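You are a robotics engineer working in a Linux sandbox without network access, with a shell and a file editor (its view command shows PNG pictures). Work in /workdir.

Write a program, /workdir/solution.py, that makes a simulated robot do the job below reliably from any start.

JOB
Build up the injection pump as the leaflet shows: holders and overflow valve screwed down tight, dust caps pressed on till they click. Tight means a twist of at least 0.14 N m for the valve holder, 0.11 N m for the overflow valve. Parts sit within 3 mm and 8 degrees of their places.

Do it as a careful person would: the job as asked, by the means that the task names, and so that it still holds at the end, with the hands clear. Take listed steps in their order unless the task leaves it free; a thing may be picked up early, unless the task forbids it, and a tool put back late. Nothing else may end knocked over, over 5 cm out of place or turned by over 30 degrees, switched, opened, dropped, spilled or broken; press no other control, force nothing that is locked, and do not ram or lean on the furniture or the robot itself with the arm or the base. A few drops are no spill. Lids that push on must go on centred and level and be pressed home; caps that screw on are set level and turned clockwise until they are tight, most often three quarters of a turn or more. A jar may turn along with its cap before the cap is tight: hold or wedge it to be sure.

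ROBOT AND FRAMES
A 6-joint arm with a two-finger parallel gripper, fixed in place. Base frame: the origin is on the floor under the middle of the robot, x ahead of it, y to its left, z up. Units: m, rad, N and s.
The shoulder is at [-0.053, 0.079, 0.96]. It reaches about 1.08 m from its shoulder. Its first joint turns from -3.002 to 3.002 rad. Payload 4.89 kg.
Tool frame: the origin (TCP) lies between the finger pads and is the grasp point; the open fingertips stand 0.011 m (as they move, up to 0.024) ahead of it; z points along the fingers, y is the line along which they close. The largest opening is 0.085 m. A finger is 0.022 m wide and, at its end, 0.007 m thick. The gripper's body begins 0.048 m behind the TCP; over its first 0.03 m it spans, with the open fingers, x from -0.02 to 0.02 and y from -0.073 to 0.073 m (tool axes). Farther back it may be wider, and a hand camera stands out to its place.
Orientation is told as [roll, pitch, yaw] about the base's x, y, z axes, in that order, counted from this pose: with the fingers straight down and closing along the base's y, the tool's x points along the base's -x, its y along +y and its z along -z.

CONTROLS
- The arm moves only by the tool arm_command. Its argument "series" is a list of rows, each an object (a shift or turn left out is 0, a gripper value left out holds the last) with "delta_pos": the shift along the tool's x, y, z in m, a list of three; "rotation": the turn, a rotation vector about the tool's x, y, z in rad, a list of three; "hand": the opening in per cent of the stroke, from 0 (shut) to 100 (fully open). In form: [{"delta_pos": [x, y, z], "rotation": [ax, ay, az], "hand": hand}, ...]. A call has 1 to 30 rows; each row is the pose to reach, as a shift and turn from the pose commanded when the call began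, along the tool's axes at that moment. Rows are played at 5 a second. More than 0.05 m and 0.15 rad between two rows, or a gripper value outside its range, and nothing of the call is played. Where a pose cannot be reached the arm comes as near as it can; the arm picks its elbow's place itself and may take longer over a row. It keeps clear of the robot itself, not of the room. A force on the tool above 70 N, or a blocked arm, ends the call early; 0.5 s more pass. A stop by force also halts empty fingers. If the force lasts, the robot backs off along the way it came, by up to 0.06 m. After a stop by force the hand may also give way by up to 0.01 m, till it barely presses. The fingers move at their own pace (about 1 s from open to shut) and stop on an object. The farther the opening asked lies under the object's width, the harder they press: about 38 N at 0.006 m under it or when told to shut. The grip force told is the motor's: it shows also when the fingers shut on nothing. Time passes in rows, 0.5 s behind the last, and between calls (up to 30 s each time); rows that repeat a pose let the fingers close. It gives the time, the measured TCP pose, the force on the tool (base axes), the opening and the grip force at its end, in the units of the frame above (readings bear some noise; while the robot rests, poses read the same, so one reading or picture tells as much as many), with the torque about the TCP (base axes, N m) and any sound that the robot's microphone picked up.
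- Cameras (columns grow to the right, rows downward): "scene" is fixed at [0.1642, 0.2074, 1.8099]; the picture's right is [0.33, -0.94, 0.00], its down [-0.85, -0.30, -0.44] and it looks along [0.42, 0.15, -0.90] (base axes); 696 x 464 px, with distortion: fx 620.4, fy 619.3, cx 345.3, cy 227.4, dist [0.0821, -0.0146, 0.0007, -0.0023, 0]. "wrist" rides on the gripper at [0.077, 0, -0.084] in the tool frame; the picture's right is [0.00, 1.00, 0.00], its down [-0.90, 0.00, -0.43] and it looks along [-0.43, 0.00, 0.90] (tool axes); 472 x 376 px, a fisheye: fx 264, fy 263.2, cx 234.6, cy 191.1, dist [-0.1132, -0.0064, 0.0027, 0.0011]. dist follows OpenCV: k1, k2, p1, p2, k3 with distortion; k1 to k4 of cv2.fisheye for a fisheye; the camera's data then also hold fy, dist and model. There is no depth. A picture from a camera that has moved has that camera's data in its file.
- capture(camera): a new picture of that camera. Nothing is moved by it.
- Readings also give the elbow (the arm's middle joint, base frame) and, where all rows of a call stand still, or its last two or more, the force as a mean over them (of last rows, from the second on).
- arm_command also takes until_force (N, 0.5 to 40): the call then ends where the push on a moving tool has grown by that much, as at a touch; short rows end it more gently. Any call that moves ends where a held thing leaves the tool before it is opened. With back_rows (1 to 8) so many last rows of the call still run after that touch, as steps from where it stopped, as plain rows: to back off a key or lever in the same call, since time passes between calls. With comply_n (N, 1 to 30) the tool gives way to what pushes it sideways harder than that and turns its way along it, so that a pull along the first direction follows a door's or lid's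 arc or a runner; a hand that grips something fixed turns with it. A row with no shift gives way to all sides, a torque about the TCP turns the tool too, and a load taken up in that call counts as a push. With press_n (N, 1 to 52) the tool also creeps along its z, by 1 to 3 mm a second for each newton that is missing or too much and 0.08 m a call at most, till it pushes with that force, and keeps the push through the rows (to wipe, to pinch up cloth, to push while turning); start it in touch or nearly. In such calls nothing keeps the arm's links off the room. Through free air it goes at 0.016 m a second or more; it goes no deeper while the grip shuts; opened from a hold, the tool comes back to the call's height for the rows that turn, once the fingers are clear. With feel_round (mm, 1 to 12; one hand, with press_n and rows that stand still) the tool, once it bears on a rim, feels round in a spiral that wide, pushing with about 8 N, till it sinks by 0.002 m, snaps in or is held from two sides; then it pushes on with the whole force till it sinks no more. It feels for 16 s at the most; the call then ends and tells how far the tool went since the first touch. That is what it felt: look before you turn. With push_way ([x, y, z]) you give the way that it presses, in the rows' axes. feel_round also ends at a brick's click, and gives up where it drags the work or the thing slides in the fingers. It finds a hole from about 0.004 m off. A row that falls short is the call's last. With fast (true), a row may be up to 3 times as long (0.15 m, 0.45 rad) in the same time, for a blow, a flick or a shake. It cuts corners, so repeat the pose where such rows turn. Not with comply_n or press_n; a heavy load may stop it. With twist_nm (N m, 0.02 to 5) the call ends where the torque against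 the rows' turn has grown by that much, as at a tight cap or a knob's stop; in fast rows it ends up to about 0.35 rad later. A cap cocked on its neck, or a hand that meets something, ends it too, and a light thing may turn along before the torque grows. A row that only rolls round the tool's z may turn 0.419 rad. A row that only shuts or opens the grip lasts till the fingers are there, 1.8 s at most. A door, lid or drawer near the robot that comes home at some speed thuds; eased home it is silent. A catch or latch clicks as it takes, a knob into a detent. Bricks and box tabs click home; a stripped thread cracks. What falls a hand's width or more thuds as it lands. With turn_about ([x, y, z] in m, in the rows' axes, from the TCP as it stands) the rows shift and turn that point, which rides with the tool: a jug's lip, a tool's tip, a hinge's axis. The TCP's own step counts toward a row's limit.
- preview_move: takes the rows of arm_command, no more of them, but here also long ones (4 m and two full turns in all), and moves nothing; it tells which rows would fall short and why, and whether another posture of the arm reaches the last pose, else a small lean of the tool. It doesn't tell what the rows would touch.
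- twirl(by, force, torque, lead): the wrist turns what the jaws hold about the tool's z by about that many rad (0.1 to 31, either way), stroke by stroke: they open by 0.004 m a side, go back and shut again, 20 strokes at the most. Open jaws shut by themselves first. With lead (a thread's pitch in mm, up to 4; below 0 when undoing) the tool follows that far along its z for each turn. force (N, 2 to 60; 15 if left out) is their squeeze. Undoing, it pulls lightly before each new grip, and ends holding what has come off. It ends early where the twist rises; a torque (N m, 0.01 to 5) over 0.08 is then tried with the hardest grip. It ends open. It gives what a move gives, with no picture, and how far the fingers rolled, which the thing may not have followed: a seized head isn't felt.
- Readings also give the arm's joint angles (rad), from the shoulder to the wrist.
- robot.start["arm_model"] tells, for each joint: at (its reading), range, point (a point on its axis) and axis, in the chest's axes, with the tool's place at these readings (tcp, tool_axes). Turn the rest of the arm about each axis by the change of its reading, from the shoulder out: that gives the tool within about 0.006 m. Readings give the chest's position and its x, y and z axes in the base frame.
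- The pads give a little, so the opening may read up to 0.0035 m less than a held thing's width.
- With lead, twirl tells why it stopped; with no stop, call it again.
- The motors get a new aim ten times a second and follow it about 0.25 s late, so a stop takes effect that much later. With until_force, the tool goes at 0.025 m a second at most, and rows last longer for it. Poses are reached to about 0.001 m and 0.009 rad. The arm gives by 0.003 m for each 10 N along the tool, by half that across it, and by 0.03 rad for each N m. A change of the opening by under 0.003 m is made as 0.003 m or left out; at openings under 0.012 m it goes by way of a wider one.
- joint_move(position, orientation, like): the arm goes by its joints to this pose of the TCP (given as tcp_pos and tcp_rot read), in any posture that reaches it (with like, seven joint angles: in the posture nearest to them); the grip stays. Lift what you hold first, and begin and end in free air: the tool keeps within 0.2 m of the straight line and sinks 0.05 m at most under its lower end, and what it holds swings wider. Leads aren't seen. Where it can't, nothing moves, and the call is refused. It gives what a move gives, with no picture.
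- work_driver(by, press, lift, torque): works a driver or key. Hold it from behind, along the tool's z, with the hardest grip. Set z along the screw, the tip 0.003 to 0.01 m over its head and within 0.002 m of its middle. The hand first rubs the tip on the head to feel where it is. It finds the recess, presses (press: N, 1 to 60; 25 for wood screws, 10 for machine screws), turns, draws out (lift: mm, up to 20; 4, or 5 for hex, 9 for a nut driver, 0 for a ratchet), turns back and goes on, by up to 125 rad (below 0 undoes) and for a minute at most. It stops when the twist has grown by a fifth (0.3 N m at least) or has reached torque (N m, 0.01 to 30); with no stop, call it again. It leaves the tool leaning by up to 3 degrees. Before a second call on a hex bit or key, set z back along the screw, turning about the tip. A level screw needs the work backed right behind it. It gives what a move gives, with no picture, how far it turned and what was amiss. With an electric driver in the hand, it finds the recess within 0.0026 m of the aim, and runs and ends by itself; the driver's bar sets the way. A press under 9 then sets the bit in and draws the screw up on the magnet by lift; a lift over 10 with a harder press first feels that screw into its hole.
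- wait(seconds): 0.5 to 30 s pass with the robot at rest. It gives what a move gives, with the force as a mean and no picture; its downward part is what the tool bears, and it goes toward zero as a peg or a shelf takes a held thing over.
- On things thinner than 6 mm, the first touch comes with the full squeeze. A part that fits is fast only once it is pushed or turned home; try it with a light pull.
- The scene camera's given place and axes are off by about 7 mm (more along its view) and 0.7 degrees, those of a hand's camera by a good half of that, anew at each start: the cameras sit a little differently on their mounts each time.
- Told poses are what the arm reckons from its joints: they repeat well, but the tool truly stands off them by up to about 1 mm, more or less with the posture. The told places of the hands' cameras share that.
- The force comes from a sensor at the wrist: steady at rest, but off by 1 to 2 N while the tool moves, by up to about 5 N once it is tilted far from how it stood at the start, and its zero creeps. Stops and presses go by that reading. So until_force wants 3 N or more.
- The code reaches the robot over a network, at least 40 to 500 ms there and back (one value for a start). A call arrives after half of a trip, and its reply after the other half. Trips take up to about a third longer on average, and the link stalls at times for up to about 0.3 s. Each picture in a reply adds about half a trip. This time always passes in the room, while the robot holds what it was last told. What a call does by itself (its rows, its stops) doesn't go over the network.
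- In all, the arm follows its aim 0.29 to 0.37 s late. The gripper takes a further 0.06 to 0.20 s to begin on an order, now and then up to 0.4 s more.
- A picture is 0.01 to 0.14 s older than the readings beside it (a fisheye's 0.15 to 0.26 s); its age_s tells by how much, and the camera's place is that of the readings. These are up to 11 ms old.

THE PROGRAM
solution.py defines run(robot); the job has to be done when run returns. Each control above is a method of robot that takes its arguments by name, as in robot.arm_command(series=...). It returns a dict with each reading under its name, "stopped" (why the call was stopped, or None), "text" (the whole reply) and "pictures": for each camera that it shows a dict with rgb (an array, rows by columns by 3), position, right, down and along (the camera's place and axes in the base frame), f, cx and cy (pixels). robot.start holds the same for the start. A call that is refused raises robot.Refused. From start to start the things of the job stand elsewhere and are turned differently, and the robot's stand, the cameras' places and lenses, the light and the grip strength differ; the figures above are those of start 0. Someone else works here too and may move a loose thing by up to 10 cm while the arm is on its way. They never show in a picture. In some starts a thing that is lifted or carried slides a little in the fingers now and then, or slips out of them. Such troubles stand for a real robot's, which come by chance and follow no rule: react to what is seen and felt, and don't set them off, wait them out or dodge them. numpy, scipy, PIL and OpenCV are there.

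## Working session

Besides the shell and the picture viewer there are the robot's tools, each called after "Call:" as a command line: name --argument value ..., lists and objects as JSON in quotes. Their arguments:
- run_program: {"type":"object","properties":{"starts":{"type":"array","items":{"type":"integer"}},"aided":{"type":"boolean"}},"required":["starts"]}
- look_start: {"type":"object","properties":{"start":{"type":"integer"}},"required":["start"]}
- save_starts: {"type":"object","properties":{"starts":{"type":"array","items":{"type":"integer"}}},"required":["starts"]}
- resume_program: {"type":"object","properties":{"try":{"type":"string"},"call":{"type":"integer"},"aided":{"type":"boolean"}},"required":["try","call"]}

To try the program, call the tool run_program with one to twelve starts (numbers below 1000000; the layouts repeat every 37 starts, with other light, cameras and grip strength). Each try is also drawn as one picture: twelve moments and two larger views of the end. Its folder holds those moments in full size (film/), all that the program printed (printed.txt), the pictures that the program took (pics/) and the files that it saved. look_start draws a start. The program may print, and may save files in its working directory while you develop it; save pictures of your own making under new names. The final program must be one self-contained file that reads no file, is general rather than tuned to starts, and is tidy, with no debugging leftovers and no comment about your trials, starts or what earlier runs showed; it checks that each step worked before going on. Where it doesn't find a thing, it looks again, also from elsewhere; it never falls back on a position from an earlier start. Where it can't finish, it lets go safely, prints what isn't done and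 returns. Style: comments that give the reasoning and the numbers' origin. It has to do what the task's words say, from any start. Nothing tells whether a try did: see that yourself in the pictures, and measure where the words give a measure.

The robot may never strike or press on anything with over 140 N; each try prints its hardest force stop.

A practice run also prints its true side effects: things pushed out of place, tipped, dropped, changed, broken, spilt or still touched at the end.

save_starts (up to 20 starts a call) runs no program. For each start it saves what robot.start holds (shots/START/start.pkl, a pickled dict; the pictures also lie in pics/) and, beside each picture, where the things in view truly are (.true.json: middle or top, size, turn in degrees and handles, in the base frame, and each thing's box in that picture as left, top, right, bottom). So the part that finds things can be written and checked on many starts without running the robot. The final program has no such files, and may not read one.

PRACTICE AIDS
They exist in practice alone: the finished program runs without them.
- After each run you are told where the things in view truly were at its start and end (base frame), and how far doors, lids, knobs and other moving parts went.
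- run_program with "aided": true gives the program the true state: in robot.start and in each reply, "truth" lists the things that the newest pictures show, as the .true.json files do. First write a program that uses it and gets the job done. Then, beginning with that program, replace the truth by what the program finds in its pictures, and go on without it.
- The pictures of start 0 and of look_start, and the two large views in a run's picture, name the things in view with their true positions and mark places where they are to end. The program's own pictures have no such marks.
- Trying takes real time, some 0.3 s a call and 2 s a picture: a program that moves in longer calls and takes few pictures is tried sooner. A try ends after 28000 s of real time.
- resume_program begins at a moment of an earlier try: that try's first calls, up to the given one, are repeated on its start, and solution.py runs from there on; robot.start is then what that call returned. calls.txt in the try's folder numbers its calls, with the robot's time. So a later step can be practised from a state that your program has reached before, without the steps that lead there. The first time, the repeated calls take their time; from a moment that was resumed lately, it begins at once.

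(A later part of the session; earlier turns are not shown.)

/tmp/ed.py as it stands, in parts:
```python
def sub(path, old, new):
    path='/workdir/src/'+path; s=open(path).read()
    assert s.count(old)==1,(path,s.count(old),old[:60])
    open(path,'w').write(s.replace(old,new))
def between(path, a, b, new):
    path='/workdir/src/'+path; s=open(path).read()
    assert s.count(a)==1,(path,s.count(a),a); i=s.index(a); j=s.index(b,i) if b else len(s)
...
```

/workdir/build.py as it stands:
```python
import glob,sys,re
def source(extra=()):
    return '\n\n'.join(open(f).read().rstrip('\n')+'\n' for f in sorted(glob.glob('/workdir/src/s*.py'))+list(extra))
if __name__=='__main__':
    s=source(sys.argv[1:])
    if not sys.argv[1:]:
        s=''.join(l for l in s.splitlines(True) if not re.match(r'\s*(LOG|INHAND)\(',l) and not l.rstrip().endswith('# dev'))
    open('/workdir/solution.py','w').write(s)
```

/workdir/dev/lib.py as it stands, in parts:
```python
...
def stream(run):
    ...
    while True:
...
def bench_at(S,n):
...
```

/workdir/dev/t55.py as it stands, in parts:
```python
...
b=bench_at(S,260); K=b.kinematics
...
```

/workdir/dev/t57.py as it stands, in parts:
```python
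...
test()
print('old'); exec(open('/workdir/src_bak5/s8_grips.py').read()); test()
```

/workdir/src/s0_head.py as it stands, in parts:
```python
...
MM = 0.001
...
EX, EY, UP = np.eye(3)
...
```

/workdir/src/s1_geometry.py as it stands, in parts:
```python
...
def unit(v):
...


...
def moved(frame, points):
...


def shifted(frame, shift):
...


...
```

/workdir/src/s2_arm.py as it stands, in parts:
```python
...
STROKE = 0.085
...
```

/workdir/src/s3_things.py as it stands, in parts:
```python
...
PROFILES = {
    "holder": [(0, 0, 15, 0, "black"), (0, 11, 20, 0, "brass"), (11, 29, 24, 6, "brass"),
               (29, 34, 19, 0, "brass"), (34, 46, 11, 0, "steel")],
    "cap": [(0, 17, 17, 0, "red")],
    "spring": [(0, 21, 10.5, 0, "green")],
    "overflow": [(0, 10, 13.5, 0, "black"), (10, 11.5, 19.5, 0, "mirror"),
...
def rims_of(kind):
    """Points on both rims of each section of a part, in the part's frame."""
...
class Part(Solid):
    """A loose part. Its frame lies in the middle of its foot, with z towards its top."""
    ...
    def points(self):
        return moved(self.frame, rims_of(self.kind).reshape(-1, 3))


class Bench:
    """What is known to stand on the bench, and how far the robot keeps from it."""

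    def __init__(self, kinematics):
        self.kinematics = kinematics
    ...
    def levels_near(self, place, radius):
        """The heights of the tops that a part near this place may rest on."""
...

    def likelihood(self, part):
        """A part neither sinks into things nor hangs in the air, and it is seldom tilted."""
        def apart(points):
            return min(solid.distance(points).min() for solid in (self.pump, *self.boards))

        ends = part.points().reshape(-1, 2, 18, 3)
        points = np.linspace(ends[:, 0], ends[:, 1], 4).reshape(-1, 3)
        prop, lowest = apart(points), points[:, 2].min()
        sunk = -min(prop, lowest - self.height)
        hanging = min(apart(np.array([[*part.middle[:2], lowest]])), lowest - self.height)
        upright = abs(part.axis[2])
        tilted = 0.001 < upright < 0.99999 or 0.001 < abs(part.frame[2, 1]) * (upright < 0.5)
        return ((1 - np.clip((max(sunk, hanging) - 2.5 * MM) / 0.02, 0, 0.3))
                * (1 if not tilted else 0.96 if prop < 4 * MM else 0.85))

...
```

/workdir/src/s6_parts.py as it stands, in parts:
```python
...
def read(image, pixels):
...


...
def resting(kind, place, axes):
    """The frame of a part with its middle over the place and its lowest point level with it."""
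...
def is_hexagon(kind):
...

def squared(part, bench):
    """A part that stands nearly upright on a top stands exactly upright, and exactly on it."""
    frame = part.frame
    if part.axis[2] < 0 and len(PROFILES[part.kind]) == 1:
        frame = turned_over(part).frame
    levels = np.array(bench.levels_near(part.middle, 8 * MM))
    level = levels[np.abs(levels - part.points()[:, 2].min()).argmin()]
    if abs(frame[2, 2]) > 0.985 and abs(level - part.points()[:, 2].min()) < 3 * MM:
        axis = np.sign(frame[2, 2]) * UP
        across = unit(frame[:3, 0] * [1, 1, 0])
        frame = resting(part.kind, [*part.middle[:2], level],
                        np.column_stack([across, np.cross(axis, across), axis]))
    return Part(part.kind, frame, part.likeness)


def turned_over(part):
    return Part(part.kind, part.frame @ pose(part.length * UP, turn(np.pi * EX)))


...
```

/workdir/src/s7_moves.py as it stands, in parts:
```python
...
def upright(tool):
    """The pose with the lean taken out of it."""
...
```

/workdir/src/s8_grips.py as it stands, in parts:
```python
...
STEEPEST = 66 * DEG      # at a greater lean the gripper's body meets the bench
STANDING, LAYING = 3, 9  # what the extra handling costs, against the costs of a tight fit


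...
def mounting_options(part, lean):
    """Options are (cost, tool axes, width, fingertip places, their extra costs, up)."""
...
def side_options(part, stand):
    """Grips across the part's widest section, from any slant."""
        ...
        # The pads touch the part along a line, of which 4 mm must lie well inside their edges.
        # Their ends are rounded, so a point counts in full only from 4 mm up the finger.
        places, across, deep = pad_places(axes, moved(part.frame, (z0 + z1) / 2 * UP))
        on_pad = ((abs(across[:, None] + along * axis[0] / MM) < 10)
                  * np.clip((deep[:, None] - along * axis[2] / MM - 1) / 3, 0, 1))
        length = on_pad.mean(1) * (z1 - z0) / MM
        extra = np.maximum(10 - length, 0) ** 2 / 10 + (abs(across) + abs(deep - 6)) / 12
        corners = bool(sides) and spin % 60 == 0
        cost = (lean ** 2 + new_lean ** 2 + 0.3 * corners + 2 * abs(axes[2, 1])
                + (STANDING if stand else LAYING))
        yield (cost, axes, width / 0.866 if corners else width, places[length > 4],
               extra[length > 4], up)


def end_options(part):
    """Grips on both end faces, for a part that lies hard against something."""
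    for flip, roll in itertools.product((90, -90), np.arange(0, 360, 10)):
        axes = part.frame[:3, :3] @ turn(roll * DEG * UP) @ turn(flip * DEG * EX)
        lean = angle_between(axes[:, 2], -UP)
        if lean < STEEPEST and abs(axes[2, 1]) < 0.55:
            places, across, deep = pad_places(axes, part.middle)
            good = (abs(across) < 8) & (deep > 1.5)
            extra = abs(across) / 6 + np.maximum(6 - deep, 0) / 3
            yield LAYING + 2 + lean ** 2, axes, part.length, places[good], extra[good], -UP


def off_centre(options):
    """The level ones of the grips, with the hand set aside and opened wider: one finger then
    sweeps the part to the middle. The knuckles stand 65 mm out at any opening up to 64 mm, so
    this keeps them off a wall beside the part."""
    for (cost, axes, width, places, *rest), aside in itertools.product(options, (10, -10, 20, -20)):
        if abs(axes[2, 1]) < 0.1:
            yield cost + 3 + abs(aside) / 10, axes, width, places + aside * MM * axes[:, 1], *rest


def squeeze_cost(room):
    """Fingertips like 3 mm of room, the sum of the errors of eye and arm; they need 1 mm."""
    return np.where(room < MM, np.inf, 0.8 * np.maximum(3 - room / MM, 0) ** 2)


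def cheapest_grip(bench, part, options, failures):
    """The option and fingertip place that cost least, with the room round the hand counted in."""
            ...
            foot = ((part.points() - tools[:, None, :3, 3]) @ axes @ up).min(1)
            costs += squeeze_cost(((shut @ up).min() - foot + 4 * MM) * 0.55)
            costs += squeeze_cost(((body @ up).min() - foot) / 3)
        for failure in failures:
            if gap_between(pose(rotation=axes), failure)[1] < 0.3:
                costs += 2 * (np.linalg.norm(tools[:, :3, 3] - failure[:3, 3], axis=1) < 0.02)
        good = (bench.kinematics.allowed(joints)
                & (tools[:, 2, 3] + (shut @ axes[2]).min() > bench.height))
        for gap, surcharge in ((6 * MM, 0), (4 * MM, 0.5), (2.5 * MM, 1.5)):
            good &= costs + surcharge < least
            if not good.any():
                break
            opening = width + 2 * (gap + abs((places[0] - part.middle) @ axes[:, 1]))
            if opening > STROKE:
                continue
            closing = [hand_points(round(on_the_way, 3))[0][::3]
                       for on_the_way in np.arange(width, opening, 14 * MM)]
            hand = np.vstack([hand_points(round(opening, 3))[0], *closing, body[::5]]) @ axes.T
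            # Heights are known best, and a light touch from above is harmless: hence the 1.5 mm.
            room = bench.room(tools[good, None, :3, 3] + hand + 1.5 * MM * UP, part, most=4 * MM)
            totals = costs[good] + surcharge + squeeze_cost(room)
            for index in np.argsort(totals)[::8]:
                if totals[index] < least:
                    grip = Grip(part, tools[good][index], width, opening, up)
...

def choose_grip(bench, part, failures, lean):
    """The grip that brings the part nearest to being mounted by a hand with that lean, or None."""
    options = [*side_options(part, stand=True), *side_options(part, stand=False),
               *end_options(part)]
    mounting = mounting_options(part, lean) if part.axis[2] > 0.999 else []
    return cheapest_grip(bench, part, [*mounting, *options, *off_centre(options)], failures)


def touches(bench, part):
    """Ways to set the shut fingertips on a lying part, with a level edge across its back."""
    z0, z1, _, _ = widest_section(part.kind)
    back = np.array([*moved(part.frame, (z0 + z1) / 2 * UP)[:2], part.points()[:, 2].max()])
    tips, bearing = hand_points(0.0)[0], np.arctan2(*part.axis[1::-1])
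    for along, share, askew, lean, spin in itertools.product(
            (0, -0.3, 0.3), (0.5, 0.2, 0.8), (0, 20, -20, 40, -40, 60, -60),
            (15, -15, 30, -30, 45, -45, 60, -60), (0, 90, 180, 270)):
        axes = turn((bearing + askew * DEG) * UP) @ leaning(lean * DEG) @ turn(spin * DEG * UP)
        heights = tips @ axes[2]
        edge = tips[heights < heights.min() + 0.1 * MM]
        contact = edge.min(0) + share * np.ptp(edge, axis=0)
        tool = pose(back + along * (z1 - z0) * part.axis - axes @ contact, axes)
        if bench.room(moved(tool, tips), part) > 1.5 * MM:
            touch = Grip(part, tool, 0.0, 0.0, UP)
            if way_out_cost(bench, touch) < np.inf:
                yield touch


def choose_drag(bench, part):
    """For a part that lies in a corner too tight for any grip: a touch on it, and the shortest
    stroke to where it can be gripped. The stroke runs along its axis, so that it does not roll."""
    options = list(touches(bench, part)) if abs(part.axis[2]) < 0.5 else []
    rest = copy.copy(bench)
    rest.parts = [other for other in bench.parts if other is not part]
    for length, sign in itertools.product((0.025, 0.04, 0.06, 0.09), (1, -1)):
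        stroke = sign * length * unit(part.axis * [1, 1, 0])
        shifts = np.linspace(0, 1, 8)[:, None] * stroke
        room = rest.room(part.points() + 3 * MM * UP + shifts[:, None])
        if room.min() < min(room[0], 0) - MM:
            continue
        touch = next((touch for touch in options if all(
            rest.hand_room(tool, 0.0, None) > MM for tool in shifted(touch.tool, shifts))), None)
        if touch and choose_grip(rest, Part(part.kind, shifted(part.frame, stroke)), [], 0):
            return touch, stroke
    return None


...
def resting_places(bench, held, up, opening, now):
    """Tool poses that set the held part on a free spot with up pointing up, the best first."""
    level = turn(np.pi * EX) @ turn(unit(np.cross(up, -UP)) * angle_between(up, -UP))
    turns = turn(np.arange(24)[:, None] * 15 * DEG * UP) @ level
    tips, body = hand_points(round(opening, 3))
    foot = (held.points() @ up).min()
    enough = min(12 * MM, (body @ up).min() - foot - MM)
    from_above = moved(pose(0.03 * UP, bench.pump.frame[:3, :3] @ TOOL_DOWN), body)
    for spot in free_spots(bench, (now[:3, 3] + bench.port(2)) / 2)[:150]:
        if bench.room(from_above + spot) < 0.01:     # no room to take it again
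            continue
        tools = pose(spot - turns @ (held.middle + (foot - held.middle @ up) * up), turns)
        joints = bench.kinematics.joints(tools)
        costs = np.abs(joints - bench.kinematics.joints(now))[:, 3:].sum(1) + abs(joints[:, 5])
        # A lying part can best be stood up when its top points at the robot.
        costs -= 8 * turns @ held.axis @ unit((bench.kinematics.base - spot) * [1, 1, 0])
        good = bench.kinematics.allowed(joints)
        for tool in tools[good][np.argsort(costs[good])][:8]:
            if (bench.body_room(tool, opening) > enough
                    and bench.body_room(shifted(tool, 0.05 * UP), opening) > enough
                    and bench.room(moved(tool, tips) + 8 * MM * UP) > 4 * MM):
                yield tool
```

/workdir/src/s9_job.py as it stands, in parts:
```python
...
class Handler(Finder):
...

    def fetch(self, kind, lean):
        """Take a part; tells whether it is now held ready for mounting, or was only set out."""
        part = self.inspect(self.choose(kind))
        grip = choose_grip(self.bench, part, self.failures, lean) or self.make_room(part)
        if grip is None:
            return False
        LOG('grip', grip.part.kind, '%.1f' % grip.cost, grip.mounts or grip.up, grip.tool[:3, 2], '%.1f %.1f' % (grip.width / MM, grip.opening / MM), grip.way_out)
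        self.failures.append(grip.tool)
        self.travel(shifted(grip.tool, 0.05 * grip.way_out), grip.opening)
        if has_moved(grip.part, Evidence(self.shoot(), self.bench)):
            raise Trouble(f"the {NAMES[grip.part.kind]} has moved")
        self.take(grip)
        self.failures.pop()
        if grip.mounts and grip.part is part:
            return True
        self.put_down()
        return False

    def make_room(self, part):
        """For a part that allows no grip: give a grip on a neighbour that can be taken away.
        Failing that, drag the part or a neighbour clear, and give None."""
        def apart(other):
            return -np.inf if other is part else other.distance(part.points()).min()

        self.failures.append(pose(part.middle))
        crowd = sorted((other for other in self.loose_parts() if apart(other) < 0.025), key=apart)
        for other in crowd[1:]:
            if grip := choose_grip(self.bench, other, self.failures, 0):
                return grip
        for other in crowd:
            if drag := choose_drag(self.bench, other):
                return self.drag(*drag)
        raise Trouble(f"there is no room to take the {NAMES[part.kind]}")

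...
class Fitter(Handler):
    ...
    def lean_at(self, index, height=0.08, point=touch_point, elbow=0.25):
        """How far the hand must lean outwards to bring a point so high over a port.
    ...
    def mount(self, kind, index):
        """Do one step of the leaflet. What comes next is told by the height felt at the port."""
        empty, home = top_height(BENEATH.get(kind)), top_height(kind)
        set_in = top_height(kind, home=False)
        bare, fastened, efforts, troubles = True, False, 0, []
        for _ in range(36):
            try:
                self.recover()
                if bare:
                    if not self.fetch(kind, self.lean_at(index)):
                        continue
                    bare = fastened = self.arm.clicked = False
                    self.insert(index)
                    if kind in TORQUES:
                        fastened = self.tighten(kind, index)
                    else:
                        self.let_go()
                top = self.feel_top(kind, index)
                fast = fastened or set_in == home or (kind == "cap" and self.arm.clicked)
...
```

```bash
cd /workdir && export OMP_NUM_THREADS=1 OPENBLAS_NUM_THREADS=1 && cat > /tmp/e.py <<'E'
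exec(open('/workdir/dev/ed.py').read())
# denser points
sub('s3_things.py','''        return moved(self.frame, rims_of(self.kind).reshape(-1, 3))
''','''        return moved(self.frame, rims_of(self.kind).reshape(-1, 3))

    def skin(self):
        """Points on the rims and also between them."""
        ends = self.points().reshape(-1, 2, 18, 3)
        return np.linspace(ends[:, 0], ends[:, 1], 4).reshape(-1, 3)
''')
sub('s3_things.py','''        ends = part.points().reshape(-1, 2, 18, 3)
        points = np.linspace(ends[:, 0], ends[:, 1], 4).reshape(-1, 3)
        prop, lowest''','''        points = part.skin()
        prop, lowest''')
# snapping
between('s6_parts.py','def squared(part, bench):','def turned_over','''def squared(part, bench):
    """A part that is nearly on a top is exactly on it, and if nearly upright, exactly upright."""
    either_way = part.axis[2] < 0 and len(PROFILES[part.kind]) == 1
    axes = (turned_over(part) if either_way else part).frame[:3, :3]
    lowest = part.points()[:, 2].min()
    level = min(bench.levels_near(part.middle, 8 * MM), key=lambda level: abs(level - lowest))
    if abs(level - lowest) > 3 * MM:
        level = lowest
    elif abs(axes[2, 2]) > 0.985:
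        axis, across = np.sign(axes[2, 2]) * UP, unit(axes[:, 0] * [1, 1, 0])
        axes = np.column_stack([across, np.cross(axis, across), axis])
    return Part(part.kind, resting(part.kind, [*part.middle[:2], level], axes), part.likeness)


''')
# costs of handling
sub('s8_grips.py','''STANDING, LAYING = 3, 9  # what the extra handling costs, against the costs of a tight fit
''','')
sub('s8_grips.py','''        cost = (lean ** 2 + new_lean ** 2 + 0.3 * corners + 2 * abs(axes[2, 1])
                + (STANDING if stand else LAYING))
''','''        cost = lean ** 2 + new_lean ** 2 + 0.3 * corners + 2 * abs(axes[2, 1])
''')
sub('s8_grips.py','yield LAYING + 2 + lean ** 2,','yield 2 + lean ** 2,')
sub('s8_grips.py','yield cost + 3 + abs(aside) / 10,','yield cost + 7 + abs(aside) / 10,')
between('s8_grips.py','def choose_grip(','def touches','''def choose_grip(bench, part, failures, lean=0.0, rounds=0):
    """The grip that brings the part nearest to being mounted by a hand with that lean, or None.

    Extra handling costs as much as a tight fit. Laying a part down only puts off standing it up,
    which for a thin part is a tight fit anywhere; so it costs more with each round it has had.
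    """
    standing, laying = 3, (9 if is_hexagon(part.kind) else 13) + 3 * rounds
    ways = [(standing, side_options(part, stand=True)), (laying, side_options(part, stand=False)),
            (laying, end_options(part))]
    options = [(handling + cost, *rest) for handling, way in ways for cost, *rest in way]
    mounting = mounting_options(part, lean) if part.axis[2] > 0.999 else []
    return cheapest_grip(bench, part, [*mounting, *options, *off_centre(options)], failures)


''')
sub('s8_grips.py','''def squeeze_cost(room):''','''def slides_freely(bench, part, shift):
    """Whether nothing stands in the way of a part that is slid so far."""
    way = np.linspace(0, 1, 8)[:, None, None] * shift
    room = bench.room(part.skin() + 3 * MM * UP + way, part)
    return room.min() > min(room[0], 0) - MM


def squeeze_cost(room):''')
sub('s8_grips.py','''        for gap, surcharge in ((6 * MM, 0), (4 * MM, 0.5), (2.5 * MM, 1.5)):
            good &= costs + surcharge < least
            if not good.any():
                break
            opening = width + 2 * (gap + abs((places[0] - part.middle) @ axes[:, 1]))
            if opening > STROKE:
                continue
''','''        if not np.any(good & (costs < least)):
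            continue
        aside = (places[0] - part.middle) @ axes[:, 1]
        if not slides_freely(bench, part, aside * axes[:, 1]):
            continue
        for gap, surcharge in ((6 * MM, 0), (4 * MM, 0.5), (2.5 * MM, 1.5)):
            opening = width + 2 * (gap + abs(aside))
            good &= costs + surcharge < least
            if opening > STROKE or not good.any():
                continue
''')
sub('s8_grips.py','''        shifts = np.linspace(0, 1, 8)[:, None] * stroke
        room = rest.room(part.points() + 3 * MM * UP + shifts[:, None])
        if room.min() < min(room[0], 0) - MM:
            continue
''','''        if not slides_freely(bench, part, stroke):
            continue
        shifts = np.linspace(0, 1, 8)[:, None] * stroke
''')
sub('s8_grips.py','shifted(part.frame, stroke)), [], 0):','shifted(part.frame, stroke)), []):')
sub('s8_grips.py','''        if bench.room(from_above + spot) < 0.01:     # no room to take it again
            continue
''','''        # There must be room to take it again, and the spot where it lay has been of no use.
        if (bench.room(from_above + spot) < 0.01
                or np.hypot(*(moved(now, held.middle) - spot)[:2]) < 0.025):
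            continue
''')
sub('s9_job.py','''    def fetch(self, kind, lean):''','''    def fetch(self, kind, lean, rounds):''')
sub('s9_job.py','''self.failures, lean) or self.make_room(part)''','''self.failures, lean, rounds) or self.make_room(part)''')
sub('s9_job.py','''other, self.failures, 0):''','''other, self.failures):''')
sub('s9_job.py','''        bare, fastened, efforts, troubles = True, False, 0, []''','''        bare, fastened, rounds, efforts, troubles = True, False, 0, 0, []''')
sub('s9_job.py','''                    if not self.fetch(kind, self.lean_at(index)):
''','''                    if not self.fetch(kind, self.lean_at(index), rounds):
                        rounds += 1
''')
E
python3 /tmp/e.py; python3 dev/t55.py; cat > dev/t61.py <<'E'
exec(open('/workdir/dev/lib.py').read())
def show(run,n,kind,near):
    S=stream(run); b=bench_at(S,n); b.parts=[squared(p,b) for p in b.parts]
    p=min([q for q in b.parts if q.kind==kind],key=lambda q:np.linalg.norm(q.middle[:2]-near)); t=time.time()
    g=choose_grip(b,p,[]); print(run,p.middle,g and ('%.1f'%g.cost,g.tool[:3,2],g.up,g.width,g.opening), g or choose_drag(b,p)[1],'%.0fs'%(time.time()-t))
show('020_start119',300,'valve',[.6,.23]); show('020_start120',300,'valve',[.66,.43]); show('020_start119',118,'valve',[.7,.455])
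show('020_start94',430,'overflow',[.66,0]); show('017_start82',196,'valve',[.65,.28]); show('014_start70',400,'valve',[0,0])
E
python3 dev/t61.py
```

```text
(0, 0) cost 14.9 z [ 0.7071 -0.     -0.7071] open 62.5 room 11.8 joints [ 0.61  1.53  0.3   2.52  1.99 -2.68] [0. 0. 1.] held [-0.      0.     22.4951] [ 0.7071  0.     -0.7071] 29.2s
(0, -3) cost 14.7 z [ 0.7071 -0.     -0.7071] open 62.5 room 8.8 joints [ 0.61  1.52  0.33  2.54  1.99 -2.69] [0. 0. 1.] held [-0.      0.     22.4951] [ 0.7071  0.     -0.7071] 22.6s
(3, 0) cost 15.1 z [ 0.7071 -0.     -0.7071] open 62.5 room 9.8 joints [ 0.61  1.55  0.26  2.5   1.99 -2.68] [0. 0. 1.] held [-0.      0.     22.4951] [ 0.7071  0.     -0.7071] 28.3s
(3, -3) cost 14.9 z [ 0.7071 -0.     -0.7071] open 62.5 room 8.8 joints [ 0.61  1.54  0.3   2.52  1.98 -2.69] [0. 0. 1.] held [-0.      0.     22.4951] [ 0.7071  0.     -0.7071] 29.6s
(-3, 3) cost 7.9 z [ 0.7866 -0.1036 -0.6088] open 22.5 room 4.8 joints [ 0.63  1.57  0.3   2.62  2.15 -2.61] [0. 0. 1.] held [-2.5    -0.     20.4951] [ 0.7934  0.     -0.6088] 5.5s
(10, -10) None 43.46501016616821
020_start119 [0.6033 0.2289 0.7472] ('9.7', array([ 0.6852,  0.3999, -0.6088]), array([-0.6088,  0.    , -0.7934]), 0.0148, np.float64(0.02280000000000003)) <__main__.Grip object at 0x7fa54bbaf5c0> 0s
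020_start120 [0.6638 0.4298 0.7465] ('10.1', array([ 0.6107,  0.3564, -0.7071]), array([ 0.7071, -0.    , -0.7071]), 0.0148, np.float64(0.02680000000000006)) <__main__.Grip object at 0x7fa5607649e0> 0s
020_start119 [0.7033 0.4554 0.7472] ('13.7', array([-0.    , -0.1305, -0.9914]), array([ 0., -0., -1.]), 0.0148, np.float64(0.026800000000000053)) <__main__.Grip object at 0x7fa54b162170> 1s
020_start94 [ 0.66   -0.0063  0.7589] ('11.1', array([ 0.,  0., -1.]), array([ 0.,  0., -1.]), 0.021939953810623556, np.float64(0.03393995381062357)) <__main__.Grip object at 0x7fa54b160a50> 2s
017_start82 [0.6494 0.2791 0.747 ] None [-0.0195  0.0157  0.    ] 22s
014_start70 [0.7878 0.2783 0.7469] None [-0.0199 -0.0152 -0.    ] 10s
```

```bash
cd /workdir && cat > dev/standstats.py <<'E'
import glob,re,collections,sys
N=collections.Counter(); most=[]
for f in sorted(glob.glob('/workdir/runs/0*/log.txt')):
    r=f.split('/')[-2]
    if not int(sys.argv[1])<=int(r[:3]): continue
    pend=None; key=None; tilt=None; g=0
    for l in open(f):
        if l.startswith('# inspected'):
            tilt=int(re.search(r'tilt (\d+)',l)[1])
            if pend and pend[0]==l.split()[2]:
                N[pend+(tilt<5,)]+=1
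                if tilt>=5 and pend[1]!='lay': print(r,pend,l.strip()[:70])
            pend=None
        if l.startswith('# grip'):
            g+=1; w=l.split(); kind=w[2]; width=float(re.findall(r'\] ([\d.]+) [\d.]+ \[',l)[0])
            key=(kind,'mount' if 'True' in l else 'lay' if width in (46,38,30,21) else 'upright' if tilt<10 else ('lay' if abs(float(re.search(r'\[(.*?)\]',l)[1].split()[2]))>0.9 else 'stand'))
        if l.startswith('# put down'): pend=key
        if l.startswith('# MOUNTED'): most.append((g,r,l.split()[2])); g=0
print(sorted(N.items())); print(sorted(most)[::-1][:12])
E
python3 dev/standstats.py 12
```

```text
012_start55 ('holder', 'stand') # inspected holder [0.5339 0.4295 0.751 ] tilt 90
012_start61 ('cap', 'stand') # inspected cap [0.7302 0.1341 0.7478] tilt 90
013_start62 ('holder', 'stand') # inspected holder [0.7594 0.1001 0.752 ] tilt 90
013_start64 ('holder', 'stand') # inspected holder [ 0.528  -0.1439  0.763 ] tilt 180
013_start64 ('holder', 'stand') # inspected holder [ 0.5092 -0.163   0.7512] tilt 90
014_start76 ('holder', 'stand') # inspected holder [ 0.6106 -0.3454  0.7523] tilt 90
020_start92 ('holder', 'stand') # inspected holder [0.534  0.4301 0.7503] tilt 90
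[(('cap', 'lay', False), 8), (('cap', 'mount', True), 3), (('cap', 'stand', False), 1), (('cap', 'stand', True), 13), (('cap', 'upright', True), 5), (('holder', 'lay', False), 42), (('holder', 'stand', False), 6), (('holder', 'stand', True), 195), (('overflow', 'lay', False), 14), (('overflow', 'stand', True), 50), (('spring', 'lay', False), 2), (('spring', 'stand', True), 8), (('spring', 'upright', True), 29), (('valve', 'lay', False), 107), (('valve', 'stand', True), 15), (('valve', 'upright', True), 26)]
[(12, '014_start65', 'valve'), (10, '017_start89', 'valve'), (9, '013_start62', 'valve'), (7, '017_start89', 'valve'), (7, '013_start69', 'valve'), (7, '013_start58', 'holder'), (6, '014_start67', 'holder'), (6, '013_start64', 'holder'), (5, '020_start94', 'cap'), (5, '020_start91', 'holder'), (5, '012_start42', 'overflow'), (4, '020_start91', 'holder')]
```

```bash
cd /workdir && python3 build.py && python3 dev/lint.py && awk 'length>100' solution.py; python3 build.py dev/rec2.py
```

```text
unused globals ['run']
unused methods []
unused attrs set()
unknown self attrs set()
2181 lines
```

Call:
run_program --starts '[157,156,131,126,99,100,101,103,104,105,106,108]'

```text
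start 157: the program ran to its end; ended at 1971 s after 664 calls; force stops 0; side effects: none; picture: runs/021_start157/film.png
truly, at the start (base frame, m): delivery valve middle [0.593, 0.669, 0.755], turned -163.0 degrees; delivery spring middle [0.714, 0.453, 0.75], turned 16.0 degrees; delivery valve middle [0.721, 0.49, 0.755], turned 118.0 degrees; delivery spring middle [0.69, 0.53, 0.76], turned -71.0 degrees; delivery valve middle [0.685, 0.812, 0.755], turned -99.0 degrees; delivery spring middle [0.663, 0.304, 0.75], turned -166.0 degrees; delivery valve middle [0.69, 0.635, 0.765], turned -43.0 degrees; delivery spring middle [0.891, 0.593, 0.75], turned 88.0 degrees; valve holder middle [0.618, 0.356, 0.752], turned 112.0 degrees; dust cap middle [0.626, 0.007, 0.749], turned 149.0 degrees; valve holder middle [0.776, 0.406, 0.76], turned -157.0 degrees; valve holder middle [0.696, -0.073, 0.752], turned 51.0 degrees; dust cap middle [0.672, 0.366, 0.749], turned -62.0 degrees; valve holder middle [0.788, 0.215, 0.752], turned -154.0 degrees; dust cap middle [0.738, 0.341, 0.749], turned 44.0 degrees; overflow valve middle [0.599, 0.229, 0.749], turned 29.0 degrees
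truly, at the end (base frame, m): valve holder middle [0.839, 0.349, 0.87], turned -15.0 degrees; dust cap middle [0.842, 0.302, 0.889], turned -174.0 degrees; valve holder middle [0.836, 0.397, 0.87], turned -152.0 degrees; dust cap middle [0.839, 0.349, 0.889], turned -12.0 degrees; valve holder middle [0.842, 0.302, 0.87], turned 85.0 degrees; dust cap middle [0.836, 0.397, 0.889], turned -50.0 degrees; valve holder middle [0.834, 0.445, 0.87], turned -87.0 degrees; dust cap middle [0.834, 0.445, 0.889], turned 56.0 degrees; overflow valve middle [0.845, 0.252, 0.866], turned 98.0 degrees; leaflet middle [1.045, 0.357, 0.873], turned -90.0 degrees; parts board middle [0.709, 0.097, 0.748], turned -87.0 degrees
delivery valve 2: the arm did not get to its goal (stopped in row 8: the held thing left the tool; the commanded pose is now the measured one)
The pump is built up.
real 2027 cpu 112 rss 265

start 156: the program ran to its end; ended at 1762 s after 616 calls; force stops 0; side effects: none; picture: runs/021_start156/film.png
truly, at the start (base frame, m): delivery valve middle [0.61, 0.238, 0.755], turned 16.0 degrees; delivery spring middle [0.779, 0.462, 0.75], turned -166.0 degrees; delivery valve middle [0.532, 0.272, 0.755], turned -36.0 degrees; delivery spring middle [0.602, 0.587, 0.76], turned -55.0 degrees; delivery valve middle [0.703, 0.455, 0.747], turned 95.0 degrees; delivery spring middle [0.747, 0.606, 0.75], turned 158.0 degrees; delivery valve middle [0.519, 0.228, 0.755], turned 68.0 degrees; delivery spring middle [0.65, 0.291, 0.75], turned -106.0 degrees; valve holder middle [0.596, 0.303, 0.752], turned -122.0 degrees; dust cap middle [0.664, 0.255, 0.748], turned 86.0 degrees; valve holder middle [0.607, -0.151, 0.762], turned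 172.0 degrees; dust cap middle [0.52, -0.088, 0.758], turned -78.0 degrees; valve holder middle [0.544, 0.141, 0.752], turned -94.0 degrees; dust cap middle [0.459, -0.048, 0.749], turned -55.0 degrees; valve holder middle [0.525, 0.049, 0.762], turned 33.0 degrees; dust cap middle [0.591, 0.172, 0.749], turned 145.0 degrees
truly, at the end (base frame, m): valve holder middle [0.735, 0.253, 0.87], turned 41.0 degrees; dust cap middle [0.727, 0.158, 0.889], turned -84.0 degrees; valve holder middle [0.727, 0.158, 0.87], turned 137.0 degrees; dust cap middle [0.735, 0.253, 0.889], turned -26.0 degrees; valve holder middle [0.74, 0.301, 0.87], turned 27.0 degrees; dust cap middle [0.731, 0.206, 0.889], turned -8.0 degrees; valve holder middle [0.731, 0.206, 0.87], turned -6.0 degrees; dust cap middle [0.74, 0.301, 0.889], turned 168.0 degrees; overflow valve middle [0.722, 0.108, 0.866], turned 71.0 degrees; leaflet middle [0.977, 0.164, 0.873], turned -86.0 degrees; parts board middle [0.564, -0.024, 0.748], turned -95.0 degrees
The pump is built up.
real 1826 cpu 73 rss 270

start 131: the program ran to its end; ended at 2069 s after 660 calls; force stops 0; side effects: none; picture: runs/021_start131/film.png
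truly, at the start (base frame, m): delivery valve middle [0.649, 0.711, 0.755], turned -1.0 degrees; delivery spring middle [0.818, 0.58, 0.76], turned 24.0 degrees; delivery valve middle [0.659, 0.296, 0.755], turned 76.0 degrees; delivery spring middle [0.716, 0.385, 0.75], turned -42.0 degrees; delivery valve middle [0.669, 0.227, 0.755], turned -64.0 degrees; delivery spring middle [0.736, 0.349, 0.75], turned -103.0 degrees; delivery valve middle [0.585, 0.274, 0.755], turned -141.0 degrees; delivery spring middle [0.706, 0.291, 0.75], turned 33.0 degrees; valve holder middle [0.762, 0.012, 0.752], turned -39.0 degrees; dust cap middle [0.63, 0.368, 0.749], turned 126.0 degrees; valve holder middle [0.703, -0.115, 0.752], turned 155.0 degrees; dust cap middle [0.572, 0.036, 0.758], turned -143.0 degrees; valve holder middle [0.602, -0.16, 0.752], turned -36.0 degrees; dust cap middle [0.53, -0.018, 0.749], turned 103.0 degrees; valve holder middle [0.614, -0.053, 0.762], turned -151.0 degrees; dust cap middle [0.616, 0.194, 0.749], turned 60.0 degrees
truly, at the end (base frame, m): valve holder middle [0.831, 0.329, 0.87], turned -105.0 degrees; dust cap middle [0.825, 0.282, 0.889], turned 131.0 degrees; valve holder middle [0.82, 0.234, 0.87], turned 77.0 degrees; dust cap middle [0.82, 0.234, 0.889], turned -111.0 degrees; valve holder middle [0.825, 0.282, 0.87], turned 15.0 degrees; dust cap middle [0.814, 0.186, 0.889], turned 130.0 degrees; valve holder middle [0.814, 0.186, 0.87], turned -14.0 degrees; dust cap middle [0.831, 0.329, 0.889], turned 83.0 degrees; overflow valve middle [0.808, 0.137, 0.866], turned -83.0 degrees; leaflet middle [1.067, 0.173, 0.873], turned -86.0 degrees; parts board middle [0.636, 0.025, 0.748], turned -94.0 degrees
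valve holder 2: the valve holder has moved
valve holder 4: the valve holder is no longer where it was
valve holder 4: the valve holder slipped out of the fingers
The pump is built up.
real 2064 cpu 96 rss 272

start 126: the program ran to its end; ended at 1977 s after 656 calls; force stops 0; side effects: none; picture: runs/021_start126/film.png
truly, at the start (base frame, m): delivery valve middle [0.859, 0.477, 0.747], turned -114.0 degrees; delivery spring middle [0.816, 0.455, 0.76], turned 43.0 degrees; delivery valve middle [0.792, 0.521, 0.765], turned 92.0 degrees; delivery spring middle [0.566, 0.594, 0.75], turned -75.0 degrees; delivery valve middle [0.874, 0.505, 0.747], turned -114.0 degrees; delivery spring middle [0.589, 0.488, 0.75], turned -104.0 degrees; delivery valve middle [0.533, 0.217, 0.755], turned 124.0 degrees; delivery spring middle [0.638, 0.173, 0.75], turned 159.0 degrees; valve holder middle [0.477, -0.042, 0.752], turned -23.0 degrees; dust cap middle [0.54, 0.115, 0.749], turned 12.0 degrees; valve holder middle [0.674, -0.119, 0.752], turned 33.0 degrees; dust cap middle [0.556, -0.268, 0.749], turned 47.0 degrees; valve holder middle [0.487, 0.063, 0.752], turned 0.0 degrees; dust cap middle [0.739, -0.083, 0.749], turned -23.0 degrees; valve holder middle [0.605, 0.128, 0.752], turned -47.0 degrees; dust cap middle [0.57, 0.257, 0.749], turned 84.0 degrees
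truly, at the end (base frame, m): valve holder middle [0.729, 0.105, 0.87], turned -113.0 degrees; dust cap middle [0.737, 0.152, 0.889], turned 24.0 degrees; valve holder middle [0.737, 0.152, 0.87], turned -87.0 degrees; dust cap middle [0.729, 0.105, 0.889], turned 101.0 degrees; valve holder middle [0.745, 0.2, 0.87], turned 157.0 degrees; dust cap middle [0.752, 0.247, 0.889], turned 13.0 degrees; valve holder middle [0.752, 0.247, 0.87], turned 51.0 degrees; dust cap middle [0.745, 0.2, 0.889], turned 86.0 degrees; overflow valve middle [0.722, 0.056, 0.866], turned 140.0 degrees; leaflet middle [0.972, 0.167, 0.873], turned -110.0 degrees; parts board middle [0.555, -0.066, 0.748], turned -99.0 degrees
The pump is built up.
real 2004 cpu 80 rss 272

start 99: the program ran to its end; ended at 1925 s after 741 calls; force stops 0; side effects: none; picture: runs/021_start99/film.png
truly, at the start (base frame, m): delivery valve middle [0.639, 0.458, 0.755], turned -159.0 degrees; delivery spring middle [0.693, 0.332, 0.75], turned -16.0 degrees; delivery valve middle [0.723, 0.601, 0.747], turned -87.0 degrees; delivery spring middle [0.691, 0.771, 0.75], turned 141.0 degrees; delivery valve middle [0.627, 0.648, 0.765], turned 60.0 degrees; delivery spring middle [0.57, 0.374, 0.75], turned -61.0 degrees; delivery valve middle [0.719, 0.698, 0.747], turned -87.0 degrees; delivery spring middle [0.673, 0.393, 0.75], turned -157.0 degrees; valve holder middle [0.565, 0.21, 0.753], turned -96.0 degrees; dust cap middle [0.69, 0.295, 0.749], turned -97.0 degrees; valve holder middle [0.73, -0.058, 0.752], turned -55.0 degrees; dust cap middle [0.609, 0.041, 0.758], turned -146.0 degrees; valve holder middle [0.759, 0.1, 0.752], turned 44.0 degrees; dust cap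 middle [0.595, 0.34, 0.749], turned -75.0 degrees; valve holder middle [0.784, 0.189, 0.752], turned -87.0 degrees; dust cap middle [0.706, 0.433, 0.749], turned 5.0 degrees
truly, at the end (base frame, m): valve holder middle [0.804, 0.419, 0.87], turned 151.0 degrees; dust cap middle [0.799, 0.466, 0.889], turned -78.0 degrees; valve holder middle [0.813, 0.323, 0.87], turned -92.0 degrees; dust cap middle [0.813, 0.323, 0.889], turned -108.0 degrees; valve holder middle [0.808, 0.371, 0.87], turned 167.0 degrees; dust cap middle [0.808, 0.371, 0.889], turned -64.0 degrees; valve holder middle [0.799, 0.466, 0.87], turned -85.0 degrees; dust cap middle [0.804, 0.419, 0.889], turned -6.0 degrees; overflow valve middle [0.818, 0.273, 0.866], turned -156.0 degrees; leaflet middle [1.058, 0.336, 0.873], turned -83.0 degrees; parts board middle [0.66, 0.131, 0.748], turned -82.0 degrees; parts board middle [0.63, 0.61, 0.749], turned -88.0 degrees
delivery valve 2: the arm did not get to its goal (stopped in row 10: the held thing left the tool; the commanded pose is now the measured one)
delivery valve 4: the arm did not get to its goal (stopped in row 5: the held thing left the tool; the commanded pose is now the measured one)
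overflow valve: the overflow valve slipped out of the fingers
The pump is built up.
real 2030 cpu 99 rss 269

start 100: the program ran to its end; ended at 1659 s after 607 calls; force stops 0; side effects: none; picture: runs/021_start100/film.png
truly, at the start (base frame, m): delivery valve middle [0.671, 0.212, 0.755], turned 82.0 degrees; delivery spring middle [0.583, 0.062, 0.75], turned -43.0 degrees; delivery valve middle [0.575, 0.391, 0.755], turned 125.0 degrees; delivery spring middle [0.849, 0.374, 0.745], turned -71.0 degrees; delivery valve middle [0.724, 0.555, 0.755], turned 169.0 degrees; delivery spring middle [0.707, 0.166, 0.758], turned -58.0 degrees; delivery valve middle [0.748, 0.528, 0.747], turned -162.0 degrees; delivery spring middle [0.481, 0.029, 0.75], turned 48.0 degrees; valve holder middle [0.531, 0.087, 0.752], turned -141.0 degrees; dust cap middle [0.593, 0.131, 0.749], turned 35.0 degrees; valve holder middle [0.459, -0.227, 0.762], turned -124.0 degrees; dust cap middle [0.711, -0.235, 0.749], turned -157.0 degrees; valve holder middle [0.498, -0.346, 0.752], turned -76.0 degrees; dust cap middle [0.471, -0.024, 0.749], turned -24.0 degrees; valve holder middle [0.434, -0.133, 0.752], turned 127.0 degrees; dust cap middle [0.652, -0.137, 0.749], turned 50.0 degrees
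truly, at the end (base frame, m): valve holder middle [0.75, 0.141, 0.87], turned 140.0 degrees; dust cap middle [0.739, 0.094, 0.889], turned 43.0 degrees; valve holder middle [0.729, 0.047, 0.87], turned 78.0 degrees; dust cap middle [0.719, 0.0, 0.889], turned -127.0 degrees; valve holder middle [0.719, 0.0, 0.87], turned 105.0 degrees; dust cap middle [0.729, 0.047, 0.889], turned -3.0 degrees; valve holder middle [0.739, 0.094, 0.87], turned 56.0 degrees; dust cap middle [0.75, 0.141, 0.889], turned 47.0 degrees; overflow valve middle [0.709, -0.048, 0.866], turned -43.0 degrees; leaflet middle [0.912, -0.011, 0.873], turned -107.0 degrees; parts board middle [0.537, -0.161, 0.748], turned -102.0 degrees
The pump is built up.
real 1876 cpu 170 rss 272

start 101: the program ran to its end; ended at 1855 s after 644 calls; force stops 0; side effects: none; picture: runs/021_start101/film.png
truly, at the start (base frame, m): delivery valve middle [0.888, -0.072, 0.755], turned 51.0 degrees; delivery spring middle [0.625, -0.018, 0.75], turned -107.0 degrees; delivery valve middle [1.01, 0.065, 0.755], turned 36.0 degrees; delivery spring middle [0.91, 0.15, 0.75], turned -70.0 degrees; delivery valve middle [0.934, -0.082, 0.755], turned 171.0 degrees; delivery spring middle [0.665, -0.187, 0.745], turned 46.0 degrees; delivery valve middle [0.512, -0.175, 0.755], turned -89.0 degrees; delivery spring middle [0.599, -0.114, 0.75], turned 88.0 degrees; valve holder middle [0.56, -0.247, 0.755], turned -33.0 degrees; dust cap middle [0.683, -0.092, 0.749], turned -179.0 degrees; valve holder middle [0.342, -0.388, 0.762], turned -64.0 degrees; dust cap middle [0.573, -0.391, 0.749], turned -167.0 degrees; valve holder middle [0.439, -0.305, 0.762], turned 173.0 degrees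; dust cap middle [0.581, -0.185, 0.749], turned -2.0 degrees; valve holder middle [0.371, -0.244, 0.752], turned -174.0 degrees; dust cap middle [0.579, -0.328, 0.749], turned 95.0 degrees
truly, at the end (base frame, m): valve holder middle [0.779, -0.182, 0.87], turned 13.0 degrees; dust cap middle [0.746, -0.217, 0.889], turned 157.0 degrees; valve holder middle [0.713, -0.252, 0.87], turned 0.0 degrees; dust cap middle [0.68, -0.287, 0.889], turned 123.0 degrees; valve holder middle [0.746, -0.217, 0.87], turned 105.0 degrees; dust cap middle [0.713, -0.252, 0.889], turned 10.0 degrees; valve holder middle [0.68, -0.287, 0.87], turned -81.0 degrees; dust cap middle [0.779, -0.182, 0.889], turned 126.0 degrees; overflow valve middle [0.646, -0.323, 0.866], turned 154.0 degrees; leaflet middle [0.848, -0.452, 0.873], turned -140.0 degrees; parts board middle [0.44, -0.33, 0.748], turned -133.0 degrees
valve holder 3: no free way to the next pose
valve holder 4: no free way to the next pose
The pump is built up.
real 1921 cpu 95 rss 278

start 103: the program ran to its end; ended at 1830 s after 695 calls; force stops 0; side effects: none; picture: runs/021_start103/film.png
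truly, at the start (base frame, m): delivery valve middle [0.566, 0.294, 0.755], turned 76.0 degrees; delivery spring middle [0.638, 0.576, 0.75], turned 27.0 degrees; delivery valve middle [0.702, 0.184, 0.755], turned -65.0 degrees; delivery spring middle [0.718, 0.337, 0.75], turned -77.0 degrees; delivery valve middle [0.64, 0.441, 0.755], turned 115.0 degrees; delivery spring middle [0.57, 0.145, 0.75], turned 45.0 degrees; delivery valve middle [0.623, 0.128, 0.755], turned -180.0 degrees; delivery spring middle [0.839, 0.568, 0.76], turned -162.0 degrees; valve holder middle [0.667, 0.296, 0.752], turned 124.0 degrees; dust cap middle [0.734, -0.1, 0.749], turned -61.0 degrees; valve holder middle [0.588, 0.222, 0.752], turned -149.0 degrees; dust cap middle [0.675, -0.198, 0.749], turned -175.0 degrees; valve holder middle [0.546, -0.164, 0.762], turned -127.0 degrees; dust cap middle [0.69, 0.238, 0.749], turned 80.0 degrees; valve holder middle [0.513, 0.11, 0.752], turned -84.0 degrees; dust cap middle [0.518, -0.207, 0.758], turned -43.0 degrees
truly, at the end (base frame, m): valve holder middle [0.796, 0.265, 0.87], turned -97.0 degrees; dust cap middle [0.788, 0.218, 0.889], turned -5.0 degrees; valve holder middle [0.788, 0.218, 0.87], turned 45.0 degrees; dust cap middle [0.78, 0.17, 0.889], turned -131.0 degrees; valve holder middle [0.772, 0.123, 0.87], turned 146.0 degrees; dust cap middle [0.796, 0.265, 0.889], turned 100.0 degrees; valve holder middle [0.78, 0.17, 0.87], turned -42.0 degrees; dust cap middle [0.772, 0.123, 0.889], turned 12.0 degrees; overflow valve middle [0.764, 0.074, 0.866], turned -94.0 degrees; leaflet middle [0.977, 0.153, 0.873], turned -110.0 degrees; parts board middle [0.57, -0.088, 0.748], turned -104.0 degrees
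spring 4: the arm did not get to its goal (stopped in row 11: the held thing left the tool; the commanded pose is now the measured one)
valve holder 3: the valve holder slipped out of the fingers
dust cap 1: the dust cap did not go in
The pump is built up.
real 1924 cpu 77 rss 276

start 104: the program ran to its end; ended at 1952 s after 754 calls; force stops 0; side effects: none; picture: runs/021_start104/film.png
truly, at the start (base frame, m): delivery valve middle [0.563, 0.605, 0.765], turned -159.0 degrees; delivery spring middle [0.559, 0.338, 0.75], turned 32.0 degrees; delivery valve middle [0.528, 0.683, 0.755], turned -180.0 degrees; delivery spring middle [0.617, 0.488, 0.76], turned -110.0 degrees; delivery valve middle [0.617, 0.379, 0.755], turned 152.0 degrees; delivery spring middle [0.563, 0.696, 0.75], turned 71.0 degrees; delivery valve middle [0.759, 0.66, 0.755], turned -175.0 degrees; delivery spring middle [0.541, 0.487, 0.76], turned -178.0 degrees; valve holder middle [0.622, 0.185, 0.752], turned 174.0 degrees; dust cap middle [0.59, 0.178, 0.749], turned -162.0 degrees; valve holder middle [0.458, 0.149, 0.752], turned -154.0 degrees; dust cap middle [0.6, 0.293, 0.749], turned 67.0 degrees; valve holder middle [0.543, -0.109, 0.762], turned 4.0 degrees; dust cap middle [0.484, 0.021, 0.749], turned -141.0 degrees; valve holder middle [0.573, -0.162, 0.752], turned 20.0 degrees; dust cap middle [0.56, 0.038, 0.758], turned -125.0 degrees
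truly, at the end (base frame, m): valve holder middle [0.709, 0.375, 0.87], turned 153.0 degrees; dust cap middle [0.709, 0.375, 0.889], turned -132.0 degrees; valve holder middle [0.709, 0.327, 0.87], turned 80.0 degrees; dust cap middle [0.709, 0.327, 0.889], turned 77.0 degrees; valve holder middle [0.71, 0.279, 0.87], turned 84.0 degrees; dust cap middle [0.711, 0.231, 0.889], turned 6.0 degrees; valve holder middle [0.711, 0.231, 0.87], turned -17.0 degrees; dust cap middle [0.71, 0.279, 0.889], turned -86.0 degrees; overflow valve middle [0.711, 0.181, 0.866], turned 97.0 degrees; leaflet middle [0.954, 0.351, 0.873], turned -74.0 degrees; parts board middle [0.594, -0.003, 0.748], turned -87.0 degrees
overflow valve: the arm did not get to its goal (stopped in row 8: the held thing left the tool; the commanded pose is now the measured one)
overflow valve: the overflow valve slipped out of the fingers
dust cap 4: the arm did not get to its goal (stopped in row 10: the held thing left the tool; the commanded pose is now the measured one)
The pump is built up.
real 2026 cpu 119 rss 275

start 105: the program ran to its end; ended at 1606 s after 605 calls; force stops 0; side effects: none; picture: runs/021_start105/film.png
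truly, at the start (base frame, m): delivery valve middle [0.478, 0.463, 0.765], turned 165.0 degrees; delivery spring middle [0.468, 0.374, 0.75], turned 140.0 degrees; delivery valve middle [0.365, 0.524, 0.765], turned 150.0 degrees; delivery spring middle [0.534, 0.676, 0.75], turned 23.0 degrees; delivery valve middle [0.56, 0.591, 0.755], turned -129.0 degrees; delivery spring middle [0.447, 0.285, 0.75], turned -55.0 degrees; delivery valve middle [0.323, 0.609, 0.755], turned 126.0 degrees; delivery spring middle [0.308, 0.442, 0.75], turned -172.0 degrees; valve holder middle [0.571, 0.311, 0.752], turned 152.0 degrees; dust cap middle [0.713, 0.176, 0.749], turned -152.0 degrees; valve holder middle [0.818, 0.007, 0.752], turned -176.0 degrees; dust cap middle [0.84, 0.157, 0.749], turned -126.0 degrees; valve holder middle [0.829, -0.049, 0.752], turned -168.0 degrees; dust cap middle [0.787, 0.204, 0.749], turned -113.0 degrees; valve holder middle [0.536, 0.222, 0.752], turned -144.0 degrees; dust cap middle [0.551, 0.063, 0.749], turned 136.0 degrees
truly, at the end (base frame, m): valve holder middle [0.604, 0.421, 0.87], turned -139.0 degrees; dust cap middle [0.604, 0.421, 0.889], turned -121.0 degrees; valve holder middle [0.656, 0.341, 0.87], turned 150.0 degrees; dust cap middle [0.656, 0.341, 0.889], turned -97.0 degrees; valve holder middle [0.682, 0.3, 0.87], turned 175.0 degrees; dust cap middle [0.63, 0.381, 0.889], turned -80.0 degrees; valve holder middle [0.63, 0.381, 0.87], turned 64.0 degrees; dust cap middle [0.682, 0.3, 0.889], turned 175.0 degrees; overflow valve middle [0.709, 0.258, 0.866], turned -38.0 degrees; leaflet middle [0.852, 0.493, 0.873], turned -70.0 degrees; parts board middle [0.666, 0.057, 0.748], turned -57.0 degrees
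The pump is built up.
real 1749 cpu 78 rss 270

start 106: the program ran to its end; ended at 1865 s after 666 calls; force stops 0; side effects: none; picture: runs/021_start106/film.png
truly, at the start (base frame, m): delivery valve middle [0.825, 0.562, 0.747], turned 87.0 degrees; delivery spring middle [0.695, 0.349, 0.745], turned 176.0 degrees; delivery valve middle [0.854, 0.466, 0.755], turned -17.0 degrees; delivery spring middle [0.702, 0.29, 0.75], turned -15.0 degrees; delivery valve middle [0.765, 0.122, 0.747], turned -90.0 degrees; delivery spring middle [0.631, 0.419, 0.75], turned 4.0 degrees; delivery valve middle [0.632, 0.283, 0.755], turned 106.0 degrees; delivery spring middle [0.646, 0.173, 0.75], turned 54.0 degrees; valve holder middle [0.716, 0.102, 0.752], turned -178.0 degrees; dust cap middle [0.663, -0.055, 0.758], turned 162.0 degrees; valve holder middle [0.805, 0.266, 0.76], turned 168.0 degrees; dust cap middle [0.823, -0.029, 0.749], turned -76.0 degrees; valve holder middle [0.781, -0.134, 0.752], turned 160.0 degrees; dust cap middle [0.661, 0.223, 0.749], turned 30.0 degrees; valve holder middle [0.582, -0.066, 0.752], turned 28.0 degrees; dust cap middle [0.751, 0.221, 0.749], turned -177.0 degrees
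truly, at the end (base frame, m): valve holder middle [0.859, 0.241, 0.87], turned 134.0 degrees; dust cap middle [0.853, 0.145, 0.889], turned -172.0 degrees; valve holder middle [0.862, 0.289, 0.87], turned -110.0 degrees; dust cap middle [0.862, 0.289, 0.889], turned -73.0 degrees; valve holder middle [0.856, 0.193, 0.87], turned -163.0 degrees; dust cap middle [0.856, 0.193, 0.889], turned 28.0 degrees; valve holder middle [0.853, 0.145, 0.87], turned -164.0 degrees; dust cap middle [0.859, 0.241, 0.889], turned -160.0 degrees; overflow valve middle [0.85, 0.095, 0.866], turned -169.0 degrees; leaflet middle [1.073, 0.313, 0.873], turned -84.0 degrees; parts board middle [0.667, -0.05, 0.748], turned -95.0 degrees
delivery valve 4: the delivery valve has moved
The pump is built up.
real 1938 cpu 88 rss 271

start 108: the program ran to its end; ended at 1918 s after 667 calls; force stops 0; side effects: none; picture: runs/021_start108/film.png
truly, at the start (base frame, m): delivery valve middle [0.64, 0.691, 0.755], turned 160.0 degrees; delivery spring middle [0.48, 0.467, 0.75], turned -140.0 degrees; delivery valve middle [0.582, 0.521, 0.765], turned -130.0 degrees; delivery spring middle [0.687, 0.597, 0.75], turned -102.0 degrees; delivery valve middle [0.667, 0.592, 0.747], turned 85.0 degrees; delivery spring middle [0.578, 0.484, 0.76], turned -146.0 degrees; delivery valve middle [0.64, 0.654, 0.755], turned 41.0 degrees; delivery spring middle [0.577, 0.569, 0.76], turned -11.0 degrees; valve holder middle [0.59, 0.186, 0.752], turned -17.0 degrees; dust cap middle [0.498, -0.081, 0.749], turned -151.0 degrees; valve holder middle [0.493, 0.331, 0.752], turned -59.0 degrees; dust cap middle [0.491, 0.056, 0.749], turned -96.0 degrees; valve holder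 middle [0.675, 0.06, 0.753], turned 54.0 degrees; dust cap middle [0.673, 0.087, 0.748], turned 100.0 degrees; valve holder middle [0.666, -0.187, 0.752], turned 52.0 degrees; dust cap middle [0.565, -0.18, 0.749], turned -132.0 degrees
truly, at the end (base frame, m): valve holder middle [0.722, 0.346, 0.87], turned -53.0 degrees; dust cap middle [0.724, 0.298, 0.889], turned -97.0 degrees; valve holder middle [0.724, 0.298, 0.87], turned -47.0 degrees; dust cap middle [0.722, 0.346, 0.889], turned -54.0 degrees; valve holder middle [0.726, 0.25, 0.87], turned 106.0 degrees; dust cap middle [0.727, 0.202, 0.889], turned 134.0 degrees; valve holder middle [0.727, 0.202, 0.87], turned 23.0 degrees; dust cap middle [0.726, 0.25, 0.889], turned -67.0 degrees; overflow valve middle [0.729, 0.152, 0.866], turned 66.0 degrees; leaflet middle [0.97, 0.394, 0.873], turned -103.0 degrees; parts board middle [0.59, 0.001, 0.748], turned -88.0 degrees; parts board middle [0.58, 0.501, 0.749], turned -84.0 degrees
dust cap 3: the dust cap has moved
dust cap 3: the dust cap is no longer where it was
The pump is built up.
real 1924 cpu 75 rss 274
```

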